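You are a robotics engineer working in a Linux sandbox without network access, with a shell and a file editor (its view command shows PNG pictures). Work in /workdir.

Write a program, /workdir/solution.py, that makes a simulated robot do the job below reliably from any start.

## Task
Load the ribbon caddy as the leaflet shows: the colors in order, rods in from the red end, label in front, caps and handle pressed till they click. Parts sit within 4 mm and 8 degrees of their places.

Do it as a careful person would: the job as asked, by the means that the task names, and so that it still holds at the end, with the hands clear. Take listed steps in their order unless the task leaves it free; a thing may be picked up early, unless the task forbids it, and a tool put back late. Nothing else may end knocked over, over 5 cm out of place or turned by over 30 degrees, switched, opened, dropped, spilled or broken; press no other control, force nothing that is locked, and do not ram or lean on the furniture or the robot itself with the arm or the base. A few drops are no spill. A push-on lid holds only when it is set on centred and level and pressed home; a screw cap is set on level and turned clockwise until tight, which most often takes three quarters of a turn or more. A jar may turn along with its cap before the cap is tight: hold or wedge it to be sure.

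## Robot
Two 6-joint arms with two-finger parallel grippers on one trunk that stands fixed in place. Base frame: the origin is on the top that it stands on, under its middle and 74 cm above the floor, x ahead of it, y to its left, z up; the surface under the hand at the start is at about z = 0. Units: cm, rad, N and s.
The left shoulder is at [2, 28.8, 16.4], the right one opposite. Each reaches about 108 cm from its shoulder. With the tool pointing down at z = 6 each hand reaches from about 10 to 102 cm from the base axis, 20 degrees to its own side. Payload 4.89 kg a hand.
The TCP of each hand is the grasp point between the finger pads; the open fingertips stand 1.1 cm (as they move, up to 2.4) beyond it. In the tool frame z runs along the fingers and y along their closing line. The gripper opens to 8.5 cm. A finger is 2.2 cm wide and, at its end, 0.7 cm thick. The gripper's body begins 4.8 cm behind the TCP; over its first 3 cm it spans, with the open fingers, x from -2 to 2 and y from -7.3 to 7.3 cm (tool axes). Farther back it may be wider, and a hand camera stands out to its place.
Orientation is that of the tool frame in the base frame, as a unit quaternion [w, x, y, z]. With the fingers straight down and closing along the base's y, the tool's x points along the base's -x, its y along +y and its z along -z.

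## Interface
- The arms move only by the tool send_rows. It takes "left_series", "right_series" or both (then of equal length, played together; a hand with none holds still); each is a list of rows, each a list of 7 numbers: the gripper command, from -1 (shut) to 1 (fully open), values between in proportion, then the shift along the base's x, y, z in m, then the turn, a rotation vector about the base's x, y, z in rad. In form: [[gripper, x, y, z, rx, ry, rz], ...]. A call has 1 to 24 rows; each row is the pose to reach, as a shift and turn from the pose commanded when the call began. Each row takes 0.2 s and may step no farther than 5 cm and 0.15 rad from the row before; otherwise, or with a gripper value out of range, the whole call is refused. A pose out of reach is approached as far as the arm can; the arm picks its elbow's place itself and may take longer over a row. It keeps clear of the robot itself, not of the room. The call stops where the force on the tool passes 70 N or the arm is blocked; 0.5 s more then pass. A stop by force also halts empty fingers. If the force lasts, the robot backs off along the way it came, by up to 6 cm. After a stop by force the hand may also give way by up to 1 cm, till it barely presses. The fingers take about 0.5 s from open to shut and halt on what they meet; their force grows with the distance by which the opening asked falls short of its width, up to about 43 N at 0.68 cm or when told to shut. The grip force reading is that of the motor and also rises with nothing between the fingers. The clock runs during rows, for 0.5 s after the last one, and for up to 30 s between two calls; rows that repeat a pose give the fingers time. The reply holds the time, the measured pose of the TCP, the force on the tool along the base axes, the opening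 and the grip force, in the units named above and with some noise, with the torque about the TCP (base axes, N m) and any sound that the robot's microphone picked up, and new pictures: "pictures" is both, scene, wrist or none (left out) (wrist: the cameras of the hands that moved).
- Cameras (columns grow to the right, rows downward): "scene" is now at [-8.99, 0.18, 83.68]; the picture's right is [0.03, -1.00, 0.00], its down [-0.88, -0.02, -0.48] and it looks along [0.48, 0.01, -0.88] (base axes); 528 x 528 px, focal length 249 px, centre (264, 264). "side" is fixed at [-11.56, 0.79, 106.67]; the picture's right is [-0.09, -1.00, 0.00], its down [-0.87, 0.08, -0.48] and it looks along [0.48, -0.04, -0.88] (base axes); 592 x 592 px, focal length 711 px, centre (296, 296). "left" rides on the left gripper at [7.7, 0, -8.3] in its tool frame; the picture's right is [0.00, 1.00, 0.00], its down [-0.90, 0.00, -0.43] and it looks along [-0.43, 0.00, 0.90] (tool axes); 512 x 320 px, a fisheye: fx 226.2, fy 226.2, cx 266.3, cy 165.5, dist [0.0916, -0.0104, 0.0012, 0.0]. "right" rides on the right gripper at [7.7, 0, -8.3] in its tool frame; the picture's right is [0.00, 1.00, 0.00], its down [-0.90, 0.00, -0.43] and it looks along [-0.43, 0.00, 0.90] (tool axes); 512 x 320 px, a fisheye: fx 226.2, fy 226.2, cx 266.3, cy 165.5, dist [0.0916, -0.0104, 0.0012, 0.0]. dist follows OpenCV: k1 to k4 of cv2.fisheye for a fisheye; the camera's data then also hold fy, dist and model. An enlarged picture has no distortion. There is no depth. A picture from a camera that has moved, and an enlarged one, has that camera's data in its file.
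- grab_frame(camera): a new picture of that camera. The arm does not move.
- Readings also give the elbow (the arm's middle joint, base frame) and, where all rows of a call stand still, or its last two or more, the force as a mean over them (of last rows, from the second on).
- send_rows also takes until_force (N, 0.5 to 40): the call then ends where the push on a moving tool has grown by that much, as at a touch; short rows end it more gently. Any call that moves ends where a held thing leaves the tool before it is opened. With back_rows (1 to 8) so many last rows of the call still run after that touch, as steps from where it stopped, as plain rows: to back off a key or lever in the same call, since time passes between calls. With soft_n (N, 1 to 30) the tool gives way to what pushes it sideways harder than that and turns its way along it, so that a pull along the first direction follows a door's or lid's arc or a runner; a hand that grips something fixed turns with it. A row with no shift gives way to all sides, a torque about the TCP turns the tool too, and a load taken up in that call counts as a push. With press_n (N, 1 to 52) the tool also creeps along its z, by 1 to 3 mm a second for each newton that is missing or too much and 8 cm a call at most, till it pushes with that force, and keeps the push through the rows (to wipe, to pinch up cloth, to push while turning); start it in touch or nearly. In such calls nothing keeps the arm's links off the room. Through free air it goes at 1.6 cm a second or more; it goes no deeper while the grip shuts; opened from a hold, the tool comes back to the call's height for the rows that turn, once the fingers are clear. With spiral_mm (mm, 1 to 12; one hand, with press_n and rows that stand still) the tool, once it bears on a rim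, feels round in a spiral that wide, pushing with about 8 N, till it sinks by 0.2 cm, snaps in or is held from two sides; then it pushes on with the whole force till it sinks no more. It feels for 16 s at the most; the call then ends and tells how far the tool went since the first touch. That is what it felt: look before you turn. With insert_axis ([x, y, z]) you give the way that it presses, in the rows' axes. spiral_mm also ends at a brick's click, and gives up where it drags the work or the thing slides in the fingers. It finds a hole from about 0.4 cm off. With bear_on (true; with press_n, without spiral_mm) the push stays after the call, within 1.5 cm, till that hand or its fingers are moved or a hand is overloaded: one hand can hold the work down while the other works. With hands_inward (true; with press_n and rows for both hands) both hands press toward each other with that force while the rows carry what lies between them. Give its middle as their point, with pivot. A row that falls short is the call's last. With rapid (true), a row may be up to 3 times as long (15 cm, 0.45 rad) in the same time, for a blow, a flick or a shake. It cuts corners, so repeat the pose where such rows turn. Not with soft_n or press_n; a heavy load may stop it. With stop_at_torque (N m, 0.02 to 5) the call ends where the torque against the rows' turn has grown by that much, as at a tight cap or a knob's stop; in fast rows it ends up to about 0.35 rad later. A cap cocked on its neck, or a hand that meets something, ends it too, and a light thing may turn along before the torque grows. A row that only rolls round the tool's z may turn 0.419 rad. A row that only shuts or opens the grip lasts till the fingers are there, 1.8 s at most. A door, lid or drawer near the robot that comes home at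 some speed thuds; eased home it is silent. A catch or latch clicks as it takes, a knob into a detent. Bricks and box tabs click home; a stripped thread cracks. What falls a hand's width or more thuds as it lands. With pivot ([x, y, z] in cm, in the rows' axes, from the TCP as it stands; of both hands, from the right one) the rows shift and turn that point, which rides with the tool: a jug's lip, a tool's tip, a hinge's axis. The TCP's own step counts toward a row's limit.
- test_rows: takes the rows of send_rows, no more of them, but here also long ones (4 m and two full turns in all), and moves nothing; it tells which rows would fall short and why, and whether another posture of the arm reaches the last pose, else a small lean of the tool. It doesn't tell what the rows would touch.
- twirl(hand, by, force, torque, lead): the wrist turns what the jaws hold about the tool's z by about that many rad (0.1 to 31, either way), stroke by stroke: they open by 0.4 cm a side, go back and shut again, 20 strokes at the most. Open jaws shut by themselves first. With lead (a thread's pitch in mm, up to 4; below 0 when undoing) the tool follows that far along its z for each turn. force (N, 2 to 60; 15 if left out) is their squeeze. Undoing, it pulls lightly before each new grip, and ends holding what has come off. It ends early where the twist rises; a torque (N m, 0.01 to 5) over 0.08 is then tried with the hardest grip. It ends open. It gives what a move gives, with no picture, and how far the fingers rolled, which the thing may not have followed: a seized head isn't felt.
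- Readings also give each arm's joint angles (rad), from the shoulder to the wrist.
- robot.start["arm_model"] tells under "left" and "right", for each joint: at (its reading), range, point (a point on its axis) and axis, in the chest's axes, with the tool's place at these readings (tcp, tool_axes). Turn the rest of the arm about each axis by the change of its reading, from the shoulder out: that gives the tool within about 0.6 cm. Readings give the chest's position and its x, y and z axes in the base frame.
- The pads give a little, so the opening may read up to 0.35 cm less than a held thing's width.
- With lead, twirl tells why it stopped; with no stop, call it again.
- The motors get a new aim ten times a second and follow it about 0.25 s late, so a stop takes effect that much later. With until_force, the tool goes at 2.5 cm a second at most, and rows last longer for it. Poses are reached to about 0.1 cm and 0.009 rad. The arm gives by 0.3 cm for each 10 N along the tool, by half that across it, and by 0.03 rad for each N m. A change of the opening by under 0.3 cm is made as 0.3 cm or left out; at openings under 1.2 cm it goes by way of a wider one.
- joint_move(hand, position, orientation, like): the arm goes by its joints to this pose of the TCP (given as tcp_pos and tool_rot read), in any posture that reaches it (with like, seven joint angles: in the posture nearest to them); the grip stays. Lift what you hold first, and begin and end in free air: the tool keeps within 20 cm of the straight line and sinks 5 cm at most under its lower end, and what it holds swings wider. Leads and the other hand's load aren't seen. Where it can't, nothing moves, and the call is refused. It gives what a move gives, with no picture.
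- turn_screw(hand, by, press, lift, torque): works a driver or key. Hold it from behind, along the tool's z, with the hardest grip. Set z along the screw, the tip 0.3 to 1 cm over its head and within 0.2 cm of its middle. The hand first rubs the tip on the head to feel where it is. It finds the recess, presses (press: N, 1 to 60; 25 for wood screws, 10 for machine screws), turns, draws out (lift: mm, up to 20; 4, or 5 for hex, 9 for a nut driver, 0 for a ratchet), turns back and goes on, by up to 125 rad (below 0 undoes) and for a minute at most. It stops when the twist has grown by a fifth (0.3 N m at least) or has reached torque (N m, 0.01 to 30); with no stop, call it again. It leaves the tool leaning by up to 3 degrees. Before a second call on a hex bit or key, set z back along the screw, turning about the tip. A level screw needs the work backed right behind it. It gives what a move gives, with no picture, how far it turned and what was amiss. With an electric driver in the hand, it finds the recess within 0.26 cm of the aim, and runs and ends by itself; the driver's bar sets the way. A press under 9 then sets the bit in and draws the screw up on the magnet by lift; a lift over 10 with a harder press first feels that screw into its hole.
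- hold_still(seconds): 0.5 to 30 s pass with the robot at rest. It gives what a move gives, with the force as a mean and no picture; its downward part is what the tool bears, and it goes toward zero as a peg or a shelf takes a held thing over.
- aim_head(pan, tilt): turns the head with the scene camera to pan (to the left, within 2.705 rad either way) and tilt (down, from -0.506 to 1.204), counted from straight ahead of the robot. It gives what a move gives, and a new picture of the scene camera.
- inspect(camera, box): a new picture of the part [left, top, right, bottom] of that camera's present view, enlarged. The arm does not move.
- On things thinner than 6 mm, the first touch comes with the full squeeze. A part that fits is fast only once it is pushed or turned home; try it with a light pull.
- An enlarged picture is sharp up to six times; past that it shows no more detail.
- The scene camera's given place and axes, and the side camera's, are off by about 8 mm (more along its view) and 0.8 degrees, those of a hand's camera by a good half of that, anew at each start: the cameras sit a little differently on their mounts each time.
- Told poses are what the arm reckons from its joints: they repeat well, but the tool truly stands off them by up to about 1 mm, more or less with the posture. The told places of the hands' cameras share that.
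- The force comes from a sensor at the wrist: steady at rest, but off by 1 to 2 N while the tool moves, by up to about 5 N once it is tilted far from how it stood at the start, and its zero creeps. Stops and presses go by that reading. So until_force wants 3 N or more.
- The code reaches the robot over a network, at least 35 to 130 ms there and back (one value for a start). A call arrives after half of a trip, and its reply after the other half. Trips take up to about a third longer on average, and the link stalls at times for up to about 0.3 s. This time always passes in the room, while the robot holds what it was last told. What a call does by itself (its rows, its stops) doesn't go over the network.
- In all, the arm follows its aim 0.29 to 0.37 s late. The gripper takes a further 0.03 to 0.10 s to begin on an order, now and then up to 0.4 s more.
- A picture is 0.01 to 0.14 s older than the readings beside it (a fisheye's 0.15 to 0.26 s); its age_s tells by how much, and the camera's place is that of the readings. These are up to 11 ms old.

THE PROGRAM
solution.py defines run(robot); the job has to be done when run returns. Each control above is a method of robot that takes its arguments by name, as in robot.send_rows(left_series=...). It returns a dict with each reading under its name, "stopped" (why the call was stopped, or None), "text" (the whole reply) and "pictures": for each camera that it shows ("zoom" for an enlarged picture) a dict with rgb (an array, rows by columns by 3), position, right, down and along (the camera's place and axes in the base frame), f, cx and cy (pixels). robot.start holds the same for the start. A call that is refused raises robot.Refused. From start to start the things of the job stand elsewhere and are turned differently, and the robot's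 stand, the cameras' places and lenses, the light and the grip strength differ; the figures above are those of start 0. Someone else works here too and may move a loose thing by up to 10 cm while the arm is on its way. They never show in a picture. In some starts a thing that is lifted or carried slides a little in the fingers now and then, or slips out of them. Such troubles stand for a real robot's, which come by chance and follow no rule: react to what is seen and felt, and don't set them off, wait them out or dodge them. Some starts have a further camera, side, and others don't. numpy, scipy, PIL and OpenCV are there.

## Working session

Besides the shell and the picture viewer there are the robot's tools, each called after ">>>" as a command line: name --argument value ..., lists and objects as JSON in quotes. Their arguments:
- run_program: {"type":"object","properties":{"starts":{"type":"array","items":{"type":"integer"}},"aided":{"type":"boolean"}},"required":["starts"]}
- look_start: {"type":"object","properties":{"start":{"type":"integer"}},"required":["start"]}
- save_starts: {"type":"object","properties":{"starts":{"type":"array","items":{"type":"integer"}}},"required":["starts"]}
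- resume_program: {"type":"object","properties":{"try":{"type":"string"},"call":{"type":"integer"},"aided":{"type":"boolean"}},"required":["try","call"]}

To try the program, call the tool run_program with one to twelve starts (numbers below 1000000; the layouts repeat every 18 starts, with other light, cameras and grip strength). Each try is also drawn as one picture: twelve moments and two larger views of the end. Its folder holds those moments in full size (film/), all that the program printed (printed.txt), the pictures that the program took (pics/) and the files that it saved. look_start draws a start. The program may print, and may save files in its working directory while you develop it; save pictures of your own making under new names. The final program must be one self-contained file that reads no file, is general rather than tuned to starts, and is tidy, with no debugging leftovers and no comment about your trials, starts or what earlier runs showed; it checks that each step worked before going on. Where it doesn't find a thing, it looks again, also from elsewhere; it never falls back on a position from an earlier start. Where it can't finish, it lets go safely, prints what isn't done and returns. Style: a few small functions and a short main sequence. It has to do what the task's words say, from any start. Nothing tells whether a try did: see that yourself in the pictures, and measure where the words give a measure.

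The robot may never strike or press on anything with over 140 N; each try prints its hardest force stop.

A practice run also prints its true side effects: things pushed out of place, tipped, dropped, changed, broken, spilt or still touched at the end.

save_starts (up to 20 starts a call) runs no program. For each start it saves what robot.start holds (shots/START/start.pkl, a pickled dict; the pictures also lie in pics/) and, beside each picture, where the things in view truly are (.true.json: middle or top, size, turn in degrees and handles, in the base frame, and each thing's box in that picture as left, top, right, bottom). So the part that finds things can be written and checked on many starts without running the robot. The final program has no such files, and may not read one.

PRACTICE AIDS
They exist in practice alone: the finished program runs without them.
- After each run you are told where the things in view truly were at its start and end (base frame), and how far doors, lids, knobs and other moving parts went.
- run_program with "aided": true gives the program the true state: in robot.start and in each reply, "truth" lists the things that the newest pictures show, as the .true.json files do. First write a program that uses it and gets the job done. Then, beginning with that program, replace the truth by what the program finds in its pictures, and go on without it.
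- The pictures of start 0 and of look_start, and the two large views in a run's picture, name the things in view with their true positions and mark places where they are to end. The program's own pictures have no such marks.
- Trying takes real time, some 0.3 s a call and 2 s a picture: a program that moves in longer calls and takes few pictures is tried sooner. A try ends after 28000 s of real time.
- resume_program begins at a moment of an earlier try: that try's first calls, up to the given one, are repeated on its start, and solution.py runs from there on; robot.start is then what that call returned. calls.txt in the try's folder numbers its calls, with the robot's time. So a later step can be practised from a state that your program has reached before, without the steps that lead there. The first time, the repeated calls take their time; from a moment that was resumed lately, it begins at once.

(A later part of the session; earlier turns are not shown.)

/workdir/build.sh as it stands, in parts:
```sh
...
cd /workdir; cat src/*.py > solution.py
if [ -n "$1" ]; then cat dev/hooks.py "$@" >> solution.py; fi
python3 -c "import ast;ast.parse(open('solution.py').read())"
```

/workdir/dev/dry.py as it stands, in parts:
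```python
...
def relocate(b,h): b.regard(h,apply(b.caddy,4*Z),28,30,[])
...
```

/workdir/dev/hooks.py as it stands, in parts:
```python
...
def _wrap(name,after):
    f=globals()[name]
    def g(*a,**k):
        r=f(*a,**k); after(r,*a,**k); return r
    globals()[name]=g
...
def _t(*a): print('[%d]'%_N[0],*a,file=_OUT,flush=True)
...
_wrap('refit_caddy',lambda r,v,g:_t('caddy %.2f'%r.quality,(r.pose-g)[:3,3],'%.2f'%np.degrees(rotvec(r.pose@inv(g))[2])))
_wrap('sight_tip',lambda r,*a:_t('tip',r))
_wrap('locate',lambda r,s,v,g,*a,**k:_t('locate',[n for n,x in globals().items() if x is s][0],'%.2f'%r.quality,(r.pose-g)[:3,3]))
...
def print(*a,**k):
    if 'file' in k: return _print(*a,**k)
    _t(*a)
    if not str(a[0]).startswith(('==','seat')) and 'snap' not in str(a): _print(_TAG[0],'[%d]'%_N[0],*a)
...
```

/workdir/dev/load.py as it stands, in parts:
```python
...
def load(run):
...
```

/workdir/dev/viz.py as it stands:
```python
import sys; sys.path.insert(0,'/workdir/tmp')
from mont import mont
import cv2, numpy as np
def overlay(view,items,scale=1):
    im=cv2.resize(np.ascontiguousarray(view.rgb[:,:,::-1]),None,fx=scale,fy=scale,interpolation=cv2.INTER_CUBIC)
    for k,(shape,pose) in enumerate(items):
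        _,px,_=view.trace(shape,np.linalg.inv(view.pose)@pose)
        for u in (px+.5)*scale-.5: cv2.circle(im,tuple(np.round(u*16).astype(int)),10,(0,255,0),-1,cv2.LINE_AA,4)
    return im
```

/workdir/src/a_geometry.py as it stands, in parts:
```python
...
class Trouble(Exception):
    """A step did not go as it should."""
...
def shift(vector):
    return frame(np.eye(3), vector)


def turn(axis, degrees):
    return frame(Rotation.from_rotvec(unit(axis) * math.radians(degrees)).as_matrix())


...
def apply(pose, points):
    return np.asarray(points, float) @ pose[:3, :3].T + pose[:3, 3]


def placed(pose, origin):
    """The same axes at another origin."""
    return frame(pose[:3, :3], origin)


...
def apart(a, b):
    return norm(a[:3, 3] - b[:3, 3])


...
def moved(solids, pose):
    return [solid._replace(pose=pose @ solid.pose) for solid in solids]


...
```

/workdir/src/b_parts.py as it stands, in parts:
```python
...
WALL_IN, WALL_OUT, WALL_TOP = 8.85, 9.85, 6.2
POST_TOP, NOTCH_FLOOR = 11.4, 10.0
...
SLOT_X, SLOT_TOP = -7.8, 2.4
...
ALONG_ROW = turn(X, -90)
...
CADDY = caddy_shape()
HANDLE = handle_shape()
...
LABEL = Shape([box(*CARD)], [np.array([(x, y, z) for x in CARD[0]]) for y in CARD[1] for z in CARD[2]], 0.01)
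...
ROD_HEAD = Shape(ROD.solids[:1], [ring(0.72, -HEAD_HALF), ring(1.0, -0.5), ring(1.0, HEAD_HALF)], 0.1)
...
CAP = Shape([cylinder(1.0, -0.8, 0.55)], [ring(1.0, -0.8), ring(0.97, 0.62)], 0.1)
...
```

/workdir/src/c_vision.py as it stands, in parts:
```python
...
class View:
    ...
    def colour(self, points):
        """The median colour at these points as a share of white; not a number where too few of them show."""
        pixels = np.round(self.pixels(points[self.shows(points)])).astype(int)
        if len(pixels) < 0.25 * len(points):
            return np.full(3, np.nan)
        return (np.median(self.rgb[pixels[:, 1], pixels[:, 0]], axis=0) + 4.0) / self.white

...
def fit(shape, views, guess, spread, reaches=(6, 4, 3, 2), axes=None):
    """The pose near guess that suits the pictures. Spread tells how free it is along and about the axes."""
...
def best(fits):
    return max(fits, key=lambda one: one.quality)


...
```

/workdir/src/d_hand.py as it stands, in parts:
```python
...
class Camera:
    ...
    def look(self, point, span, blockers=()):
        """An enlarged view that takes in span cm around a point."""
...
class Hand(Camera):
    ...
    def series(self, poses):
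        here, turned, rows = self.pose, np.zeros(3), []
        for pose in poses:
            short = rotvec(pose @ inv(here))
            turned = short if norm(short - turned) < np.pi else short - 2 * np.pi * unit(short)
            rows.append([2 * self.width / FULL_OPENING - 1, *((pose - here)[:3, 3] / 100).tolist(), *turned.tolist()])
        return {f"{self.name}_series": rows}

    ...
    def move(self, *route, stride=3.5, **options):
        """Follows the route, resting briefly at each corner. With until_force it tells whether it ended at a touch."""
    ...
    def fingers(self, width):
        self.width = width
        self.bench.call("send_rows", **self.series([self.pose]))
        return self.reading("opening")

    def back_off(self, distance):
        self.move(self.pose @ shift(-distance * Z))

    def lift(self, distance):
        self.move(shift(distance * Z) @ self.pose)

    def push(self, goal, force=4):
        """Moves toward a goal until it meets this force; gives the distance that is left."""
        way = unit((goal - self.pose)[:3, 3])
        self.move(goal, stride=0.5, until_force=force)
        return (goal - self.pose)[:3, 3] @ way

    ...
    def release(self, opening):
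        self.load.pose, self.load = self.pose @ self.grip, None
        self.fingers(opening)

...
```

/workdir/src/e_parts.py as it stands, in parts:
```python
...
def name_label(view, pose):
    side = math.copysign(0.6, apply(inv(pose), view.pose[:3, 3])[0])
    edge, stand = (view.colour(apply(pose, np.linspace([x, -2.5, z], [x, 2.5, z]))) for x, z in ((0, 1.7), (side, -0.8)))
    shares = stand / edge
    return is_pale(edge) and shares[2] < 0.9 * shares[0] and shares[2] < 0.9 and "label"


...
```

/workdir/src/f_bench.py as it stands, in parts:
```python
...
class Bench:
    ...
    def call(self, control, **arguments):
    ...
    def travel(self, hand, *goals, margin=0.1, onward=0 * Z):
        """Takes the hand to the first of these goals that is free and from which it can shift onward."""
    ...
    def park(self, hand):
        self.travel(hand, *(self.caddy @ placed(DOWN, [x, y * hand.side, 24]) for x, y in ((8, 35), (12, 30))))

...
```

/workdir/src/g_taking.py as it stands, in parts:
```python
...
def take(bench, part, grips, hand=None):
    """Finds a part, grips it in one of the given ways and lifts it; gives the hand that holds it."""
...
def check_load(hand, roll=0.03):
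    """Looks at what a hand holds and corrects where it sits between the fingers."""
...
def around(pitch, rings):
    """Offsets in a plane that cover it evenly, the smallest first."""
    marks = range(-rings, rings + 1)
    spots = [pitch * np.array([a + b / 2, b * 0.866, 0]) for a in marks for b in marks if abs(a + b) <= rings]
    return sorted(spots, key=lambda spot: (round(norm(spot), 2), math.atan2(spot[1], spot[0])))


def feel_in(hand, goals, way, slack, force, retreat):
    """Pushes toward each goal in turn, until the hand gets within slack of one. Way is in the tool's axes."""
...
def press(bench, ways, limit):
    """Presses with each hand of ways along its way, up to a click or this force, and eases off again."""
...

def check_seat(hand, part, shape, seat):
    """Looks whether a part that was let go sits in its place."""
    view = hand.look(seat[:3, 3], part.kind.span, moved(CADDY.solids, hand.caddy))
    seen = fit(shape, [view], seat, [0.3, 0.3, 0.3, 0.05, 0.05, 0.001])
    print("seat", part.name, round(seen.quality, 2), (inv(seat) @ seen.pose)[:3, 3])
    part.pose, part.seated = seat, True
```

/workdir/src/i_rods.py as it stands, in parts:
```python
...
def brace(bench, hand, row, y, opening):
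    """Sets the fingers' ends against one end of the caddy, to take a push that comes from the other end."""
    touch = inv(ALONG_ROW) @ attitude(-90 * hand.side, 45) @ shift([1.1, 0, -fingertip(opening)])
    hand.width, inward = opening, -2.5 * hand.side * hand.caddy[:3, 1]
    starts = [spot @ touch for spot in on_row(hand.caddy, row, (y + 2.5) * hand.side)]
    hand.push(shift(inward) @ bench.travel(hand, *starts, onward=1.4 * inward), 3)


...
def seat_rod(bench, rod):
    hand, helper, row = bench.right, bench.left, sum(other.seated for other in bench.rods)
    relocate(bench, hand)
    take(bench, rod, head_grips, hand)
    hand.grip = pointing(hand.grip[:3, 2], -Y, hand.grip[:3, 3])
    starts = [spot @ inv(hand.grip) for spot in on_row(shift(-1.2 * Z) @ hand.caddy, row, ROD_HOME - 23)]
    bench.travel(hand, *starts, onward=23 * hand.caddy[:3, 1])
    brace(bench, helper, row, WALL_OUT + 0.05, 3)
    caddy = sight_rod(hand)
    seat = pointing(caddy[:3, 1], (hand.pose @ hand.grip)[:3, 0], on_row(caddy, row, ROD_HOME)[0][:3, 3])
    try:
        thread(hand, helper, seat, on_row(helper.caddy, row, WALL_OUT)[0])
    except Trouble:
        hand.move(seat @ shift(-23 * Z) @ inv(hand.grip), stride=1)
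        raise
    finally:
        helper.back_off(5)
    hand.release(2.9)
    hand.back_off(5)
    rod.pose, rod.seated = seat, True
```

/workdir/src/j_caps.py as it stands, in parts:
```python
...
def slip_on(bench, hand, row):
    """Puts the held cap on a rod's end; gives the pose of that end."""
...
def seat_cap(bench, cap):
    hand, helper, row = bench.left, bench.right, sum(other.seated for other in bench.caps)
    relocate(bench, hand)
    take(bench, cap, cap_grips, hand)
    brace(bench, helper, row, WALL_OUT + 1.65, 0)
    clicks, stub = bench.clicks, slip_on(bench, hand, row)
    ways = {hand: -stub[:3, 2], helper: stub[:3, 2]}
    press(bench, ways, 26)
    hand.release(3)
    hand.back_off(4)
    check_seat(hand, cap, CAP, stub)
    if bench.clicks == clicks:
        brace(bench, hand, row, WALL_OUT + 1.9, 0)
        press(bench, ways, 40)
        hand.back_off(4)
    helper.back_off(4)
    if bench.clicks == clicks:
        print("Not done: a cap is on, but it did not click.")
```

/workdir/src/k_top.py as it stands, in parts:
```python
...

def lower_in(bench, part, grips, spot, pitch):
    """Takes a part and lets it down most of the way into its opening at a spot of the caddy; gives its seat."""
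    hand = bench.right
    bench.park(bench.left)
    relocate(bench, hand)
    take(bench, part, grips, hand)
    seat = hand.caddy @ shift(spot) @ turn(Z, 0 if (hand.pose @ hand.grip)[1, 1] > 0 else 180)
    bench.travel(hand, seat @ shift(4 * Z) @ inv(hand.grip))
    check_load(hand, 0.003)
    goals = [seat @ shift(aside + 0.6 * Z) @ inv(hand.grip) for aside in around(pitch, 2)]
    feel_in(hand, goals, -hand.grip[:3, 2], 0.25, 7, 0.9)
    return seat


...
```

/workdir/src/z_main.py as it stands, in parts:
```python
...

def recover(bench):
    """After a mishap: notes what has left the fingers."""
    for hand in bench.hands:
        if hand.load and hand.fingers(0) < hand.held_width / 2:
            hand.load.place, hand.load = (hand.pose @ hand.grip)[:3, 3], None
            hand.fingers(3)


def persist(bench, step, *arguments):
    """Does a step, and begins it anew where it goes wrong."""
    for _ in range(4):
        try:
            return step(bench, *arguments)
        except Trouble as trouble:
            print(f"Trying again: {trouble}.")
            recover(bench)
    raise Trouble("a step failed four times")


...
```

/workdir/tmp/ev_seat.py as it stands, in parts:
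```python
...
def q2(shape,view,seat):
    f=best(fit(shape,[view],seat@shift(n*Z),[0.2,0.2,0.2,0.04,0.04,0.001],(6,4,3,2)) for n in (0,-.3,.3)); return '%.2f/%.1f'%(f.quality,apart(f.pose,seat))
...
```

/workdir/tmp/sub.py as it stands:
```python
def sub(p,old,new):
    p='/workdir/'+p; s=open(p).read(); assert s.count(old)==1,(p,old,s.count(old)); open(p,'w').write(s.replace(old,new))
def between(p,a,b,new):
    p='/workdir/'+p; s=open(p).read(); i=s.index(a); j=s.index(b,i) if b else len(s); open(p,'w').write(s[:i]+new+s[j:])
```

```bash
cd /workdir && cat > tmp/t1.py <<'E'
exec(open('/workdir/dev/load.py').read())
L=load('032_start5'); V=L['views']
ims=[]
for i in (42,44,45):
    d=V[i]; seat=placed(d['caddy']@ALONG_ROW,d['point']) if i==45 else d['tools']['right']@d['grips']['right']
    ims.append(cv2.resize(d['rgb'][:,:,::-1],(512,512)))
    print(d['point'],apply(inv(d['caddy']),d['point']),d['tools']['right'][:3,3])
cv2.imwrite('tmp/a.png',np.hstack(ims))
E
python3 tmp/t1.py; sed -n 40,56p runs/032_start5/trace.txt | cut -c1-150
```

```text
[38.307  5.614 10.691] [ 3.832  3.27  10.61 ] [38.29  5.6  14.16]
[38.231  5.726 10.682] [ 3.757  3.382 10.6  ] [38.45  5.68 13.78]
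[38.272  5.642  4.681] [3.8 3.3 4.6] [38.45  5.45 14.17]
[206] push right feel_in left 0.82 F [-0.6 -0.2  0.6]
[207] Trying again: the blue reel does not go in.
[211] caddy 0.81 [ 0.03 -0.09  0.  ] -0.47
[212] load right moved [-0.08 -0.02  0.11] [-0.22 -3.21 -0.3 ] at [0.11 0.01 3.21]
[215] push right feel_in left 1.77 F [ 0.2 -0.9  0.7]
[217] push right feel_in left 1.87 F [ 0.2  0.2 -0.1]
[219] push right feel_in left 0.65 F [-0.5 -0.3  0.9]
[222] seat blue reel 0.61 [ 0.54  1.25 -0.01]
[222] == purple reel call 222 t 355
[228] push right take left -0.05 F [0.  0.  0.5]
[234] load right moved [-0.02 -0.    0.01] [-0.05  0.19  0.22] at [ 0.02 -0.    1.48]
[237] push left hand_over left 0.01 F [ 0.1 -1.6 -2. ]
[243] caddy 0.77 [ 0.04 -0.02 -0.  ] -0.37
[244] load left moved [ 0.1  -0.03  0.02] [-0.65 17.22  0.41] at [ 0.11 -0.03  3.47]
[247] push left feel_in left 0.50 F [0.4 0.6 1. ]
[250] seat purple reel 0.73 [-0.01 -0.2  -0.04]
[250] == brown reel call 250 t 396
```

View /workdir/tmp/a.png

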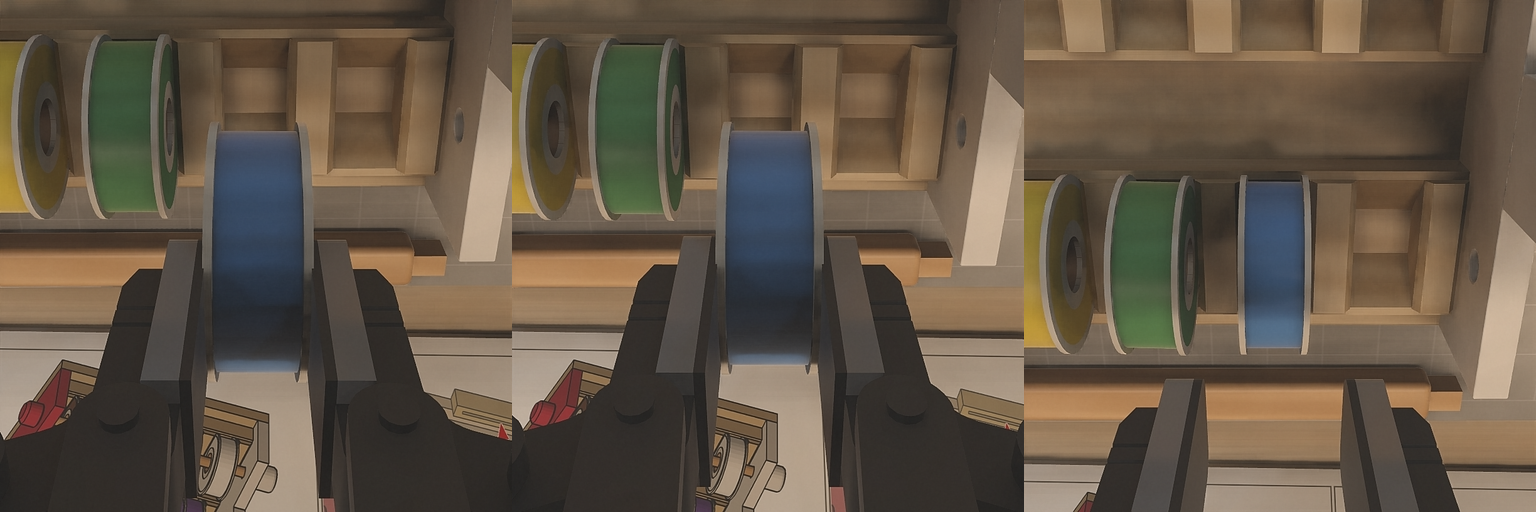

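```bash
cd /workdir && python3 - <<'E'
exec(open('tmp/sub.py').read())
between('tmp/ev_seat.py','def q2','def one',"""def q2(shape,view,seat):
    f=best(fit(shape,[view],shift(n)@seat,[0.15,0.15,0.15,0.04,0.04,0.001],(4,3,2)) for n in around(0.2,1)+[.35*Y,-.35*Y]); return '%.2f/%.1f'%(f.quality,apart(f.pose,seat))
""")
E
python3 tmp/ev_seat.py 031_start0 031_start4 032_start5 032_start7 032_start3
```

```text
031_start0 bla 0.73/0.2 (0.20/0.3)  yel 0.72/0.2 (0.30/0.3)  gre 0.73/0.2 (0.26/0.4)  blu 0.73/0.2 (0.27/0.4)  pur 0.73/0.2  bro 0.73/0.2 (0.25/0.3)  ora 0.73/0.3 (0.25/0.4)  red 0.74/0.2 (0.21/0.3)  pin 0.70/0.3 (0.24/0.4)
031_start4 bla 0.72/0.3 (0.21/0.3)  yel 0.71/0.2 (0.26/0.4)  gre 0.71/0.3 (0.28/0.4)  blu 0.72/0.2 (0.25/0.5)  pur 0.73/0.2  bro 0.72/0.2 (0.25/0.4)  ora 0.73/0.2 (0.27/0.3)  red 0.74/0.2 (0.24/0.4)  pin 0.70/0.2 (0.26/0.3)  whi 0.68/0.2  cap0 0.65/0.2 (0.00/0.0)  cap1 0.61/0.2  handle 0.81/0.1
032_start5 bla 0.71/0.1 (0.22/0.3)  yel 0.71/0.2 (0.24/0.4)  gre 0.73/0.2 (0.23/0.3)  blu 0.72/0.2 (0.26/0.5)  pur 0.74/0.2  bro 0.74/0.3 (0.24/0.4)  ora 0.73/0.2 (0.25/0.4)  red 0.72/0.2 (0.25/0.4)  pin 0.72/0.1 (0.23/0.4)  whi 0.65/0.2
032_start7 bla 0.76/0.3 (0.18/0.4)  yel 0.74/0.2 (0.22/0.3)  gre 0.75/0.2 (0.20/0.3)  blu 0.73/0.2 (0.25/0.3)  pur 0.73/0.2  bro 0.74/0.2 (0.28/0.4)  ora 0.75/0.3 (0.22/0.3)  red 0.74/0.2 (0.25/0.4)  pin 0.72/0.3 (0.21/0.4)  whi 0.67/0.2  cap0 0.64/0.1 (0.00/0.0)  cap1 0.60/0.1  handle 0.72/0.1  label 0.66/0.1
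032_start3 bla 0.76/0.2 (0.22/0.3)  yel 0.72/0.3 (0.27/0.3)  gre 0.76/0.2 (0.28/0.3)  blu 0.73/0.3 (0.25/0.4)  pur 0.75/0.2  bro 0.73/0.2 (0.26/0.4)  ora 0.73/0.2 (0.24/0.4)  red 0.74/0.2 (0.23/0.4)  pin 0.72/0.2 (0.24/0.5)  whi 0.65/0.3  cap0 0.62/0.1 (0.00/0.0)  cap1 0.64/0.2
```

```bash
cd /workdir && python3 - <<'E'
exec(open('tmp/sub.py').read())
between('src/g_taking.py','def check_seat',None,'''def check_seat(hand, part, shape, seat):
    """Looks whether a part that was let go sits in its place. One that doesn't counts as lost."""
    for _ in range(3):
        view = hand.look(seat[:3, 3], part.kind.span, moved(CADDY.solids, hand.caddy))
        seen = best(fit(shape, [view], shift(nudge) @ seat, [0.15, 0.15, 0.15, 0.04, 0.04, 0.001], (4, 3, 2))
                    for nudge in around(0.2, 2))
        if seen.quality > 0.4:
            part.pose, part.seated = seat, True
            return
        hand.back_off(3)
    part.pose, part.place = None, seat[:3, 3]
    raise Trouble(f"the {part.name} is not seen in its place")


''')
between('src/k_top.py','def lower_in',None,'''def bring_over(bench, part, grips, spot):
    """Takes a part and holds it above its opening at a spot of the caddy; gives its seat."""
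    hand = bench.right
    bench.park(bench.left)
    relocate(bench, hand)
    take(bench, part, grips, hand)
    seat = hand.caddy @ shift(spot) @ turn(Z, 0 if (hand.pose @ hand.grip)[1, 1] > 0 else 180)
    bench.travel(hand, seat @ shift(4 * Z) @ inv(hand.grip))
    check_load(hand, 0.003)
    return seat


def seat_handle(bench, handle):
    hand, clicks = bench.right, bench.clicks
    seat = bring_over(bench, handle, handle_grips, [0, 0, NOTCH_FLOOR + 0.7])
    goals = [seat @ shift(aside + 0.6 * Z) @ inv(hand.grip) for aside in around(0.2, 2)]
    feel_in(hand, goals, -hand.grip[:3, 2], 0.25, 7, 0.9)
    press(bench, {hand: -Z}, 35)
    hand.release(3)
    hand.lift(5)
    check_seat(hand, handle, HANDLE, seat)
    if bench.clicks == clicks:
        hand.fingers(0)
        hand.push(shift(-6 * Z) @ hand.pose, 3)
        press(bench, {hand: -Z}, 50)
        hand.lift(5)
    if bench.clicks == clicks:
        print("Not done: the handle is in, but it did not click.")


def seat_label(bench, label):
    hand = bench.right
    seat = bring_over(bench, label, label_grips, [SLOT_X, 0, 2.9])
    hand.move(*(seat @ shift(height * Z) @ inv(hand.grip) for height in (4, 1.5)))
    bench.call("send_rows", **hand.series([hand.pose] * 3), press_n=6, spiral_mm=4, insert_axis=[0, 0, -1])
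    if (inv(seat) @ hand.pose @ hand.grip)[2, 3] > 0.5:
        hand.lift(3)
        raise Trouble("the label does not go in")
    hand.release(1.3)
    hand.lift(5)
    check_seat(hand, label, LABEL, seat)


''')
between('src/z_main.py','def recover','def persist','''def recover(bench):
    """After a mishap: notes what has left the fingers, takes the hands clear and finds the caddy again."""
    for hand in bench.hands:
        if hand.load and hand.fingers(0) < hand.held_width / 2:
            hand.load.place, hand.load = (hand.pose @ hand.grip)[:3, 3], None
            hand.fingers(3)
    if bench.right.caddy is not None:
        for hand in bench.hands:
            with contextlib.suppress(Trouble):
                bench.park(hand)
        with contextlib.suppress(Trouble):
            relocate(bench, bench.right)
            bench.park(bench.right)


''')
sub('src/i_rods.py','''    rod.pose, rod.seated = seat, True
''','''    check_seat(hand, rod, ROD_HEAD, seat)
''')
between('src/j_caps.py','    clicks, stub = bench.clicks','    if bench.clicks == clicks:\n        print','''    try:
        clicks, stub = bench.clicks, slip_on(bench, hand, row)
        ways = {hand: -stub[:3, 2], helper: stub[:3, 2]}
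        press(bench, ways, 26)
        hand.release(3)
        hand.back_off(4)
        check_seat(hand, cap, CAP, stub)
        if bench.clicks == clicks:
            brace(bench, hand, row, WALL_OUT + 1.9, 0)
            press(bench, ways, 40)
            hand.back_off(4)
    finally:
        helper.back_off(4)
''')
sub('dev/hooks.py',"_wrap('sight_tip'","""_best=best
def best(fits):
    r=_best(fits)
    if _inspect.stack()[1].function=='check_seat': _t('seat %.2f'%r.quality)
    return r
_wrap('sight_tip'""")
sub('src/e_parts.py','''    edge, stand = (view.colour(apply(pose, np.linspace([x, -2.5, z], [x, 2.5, z]))) for x, z in ((0, 1.7), (side, -0.8)))
''','''    lines = (np.linspace([x, -2.5, z], [x, 2.5, z]) for x, z in ((0, 1.7), (side, -0.8)))
    edge, stand = (view.colour(apply(pose, line)) for line in lines)
''')
E
cat build.sh; ./build.sh dev/full.py; cat dev/dry.py | head -30; timeout 500 python3 dev/dry.py 0 2>&1 | tail -8
```

```text
#!/bin/bash
cd /workdir; cat src/*.py > solution.py
if [ -n "$1" ]; then cat dev/hooks.py "$@" >> solution.py; fi
python3 -c "import ast;ast.parse(open('solution.py').read())"
# dry run of the whole job on the kinematic stand-in; vision is replaced by the model
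exec(open('/workdir/dev/load.py').read()); exec(open('/workdir/dev/fake.py').read())
import time
Fake.Refused=KeyError
def reelpose(t,c):
    P=shift(t['centre'])
    if t['tilt']>3:
        l=np.subtract(t['centre'],c[:3,3]); d=np.array([np.sign(l[0])*(l[0]<-15 or l[0]>10.5),np.sign(l[1])*(abs(l[1])>29),0.]); d=unit(d+[0,1e-3*l[1],0]); P=P@turn(np.cross(Z,d),t['tilt'])
    return P
def setup(k):
    b,T=fake_bench(k)
    for r in b.reels:
        t=[t for t in T if t['name'].startswith(r.name.split()[0]+' satin')]
        if t: r.pose=reelpose(t[0],b.caddy)
    for p,t in zip(b.rods,[t for t in T if 'headed' in t['name']]): p.pose=shift(t['centre'])@ALONG_ROW@shift(-10.4*Z)
    for p,t in zip(b.caps,[t for t in T if 'cap' in t['name'].split()]): p.pose=shift(t['centre'])
    for t in T:
        if 'label' in t['name']: b.label.pose=shift(t['centre'])
        if 'handle' in t['name']: b.handle.pose=shift(t['centre'])@turn(Z,t['yaw']+90)
    for p in b.parts:
        if p.pose is not None: p.place=apply(p.pose,p.kind.shape.middle)
    for h in b.hands: b.park(h)
    return b,T
examine=lambda *a:True
check_load=lambda *a,**k:None
sight_cap=lambda *a:None
caddy_moved=lambda h:False
def check_seat(hand,part,shape,seat): part.pose,part.seated=seat,True
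Camera.look=lambda *a,**k:None
def relocate(b,h): b.regard(h,apply(b.caddy,4*Z),28,30,[])
layout 0 [29.4  -2.65]
   label [ 18.  -20.2] FAIL the label does not go in ['seat_label']
   label [ 18.  -20.2] FAIL the label does not go in ['seat_label']
```

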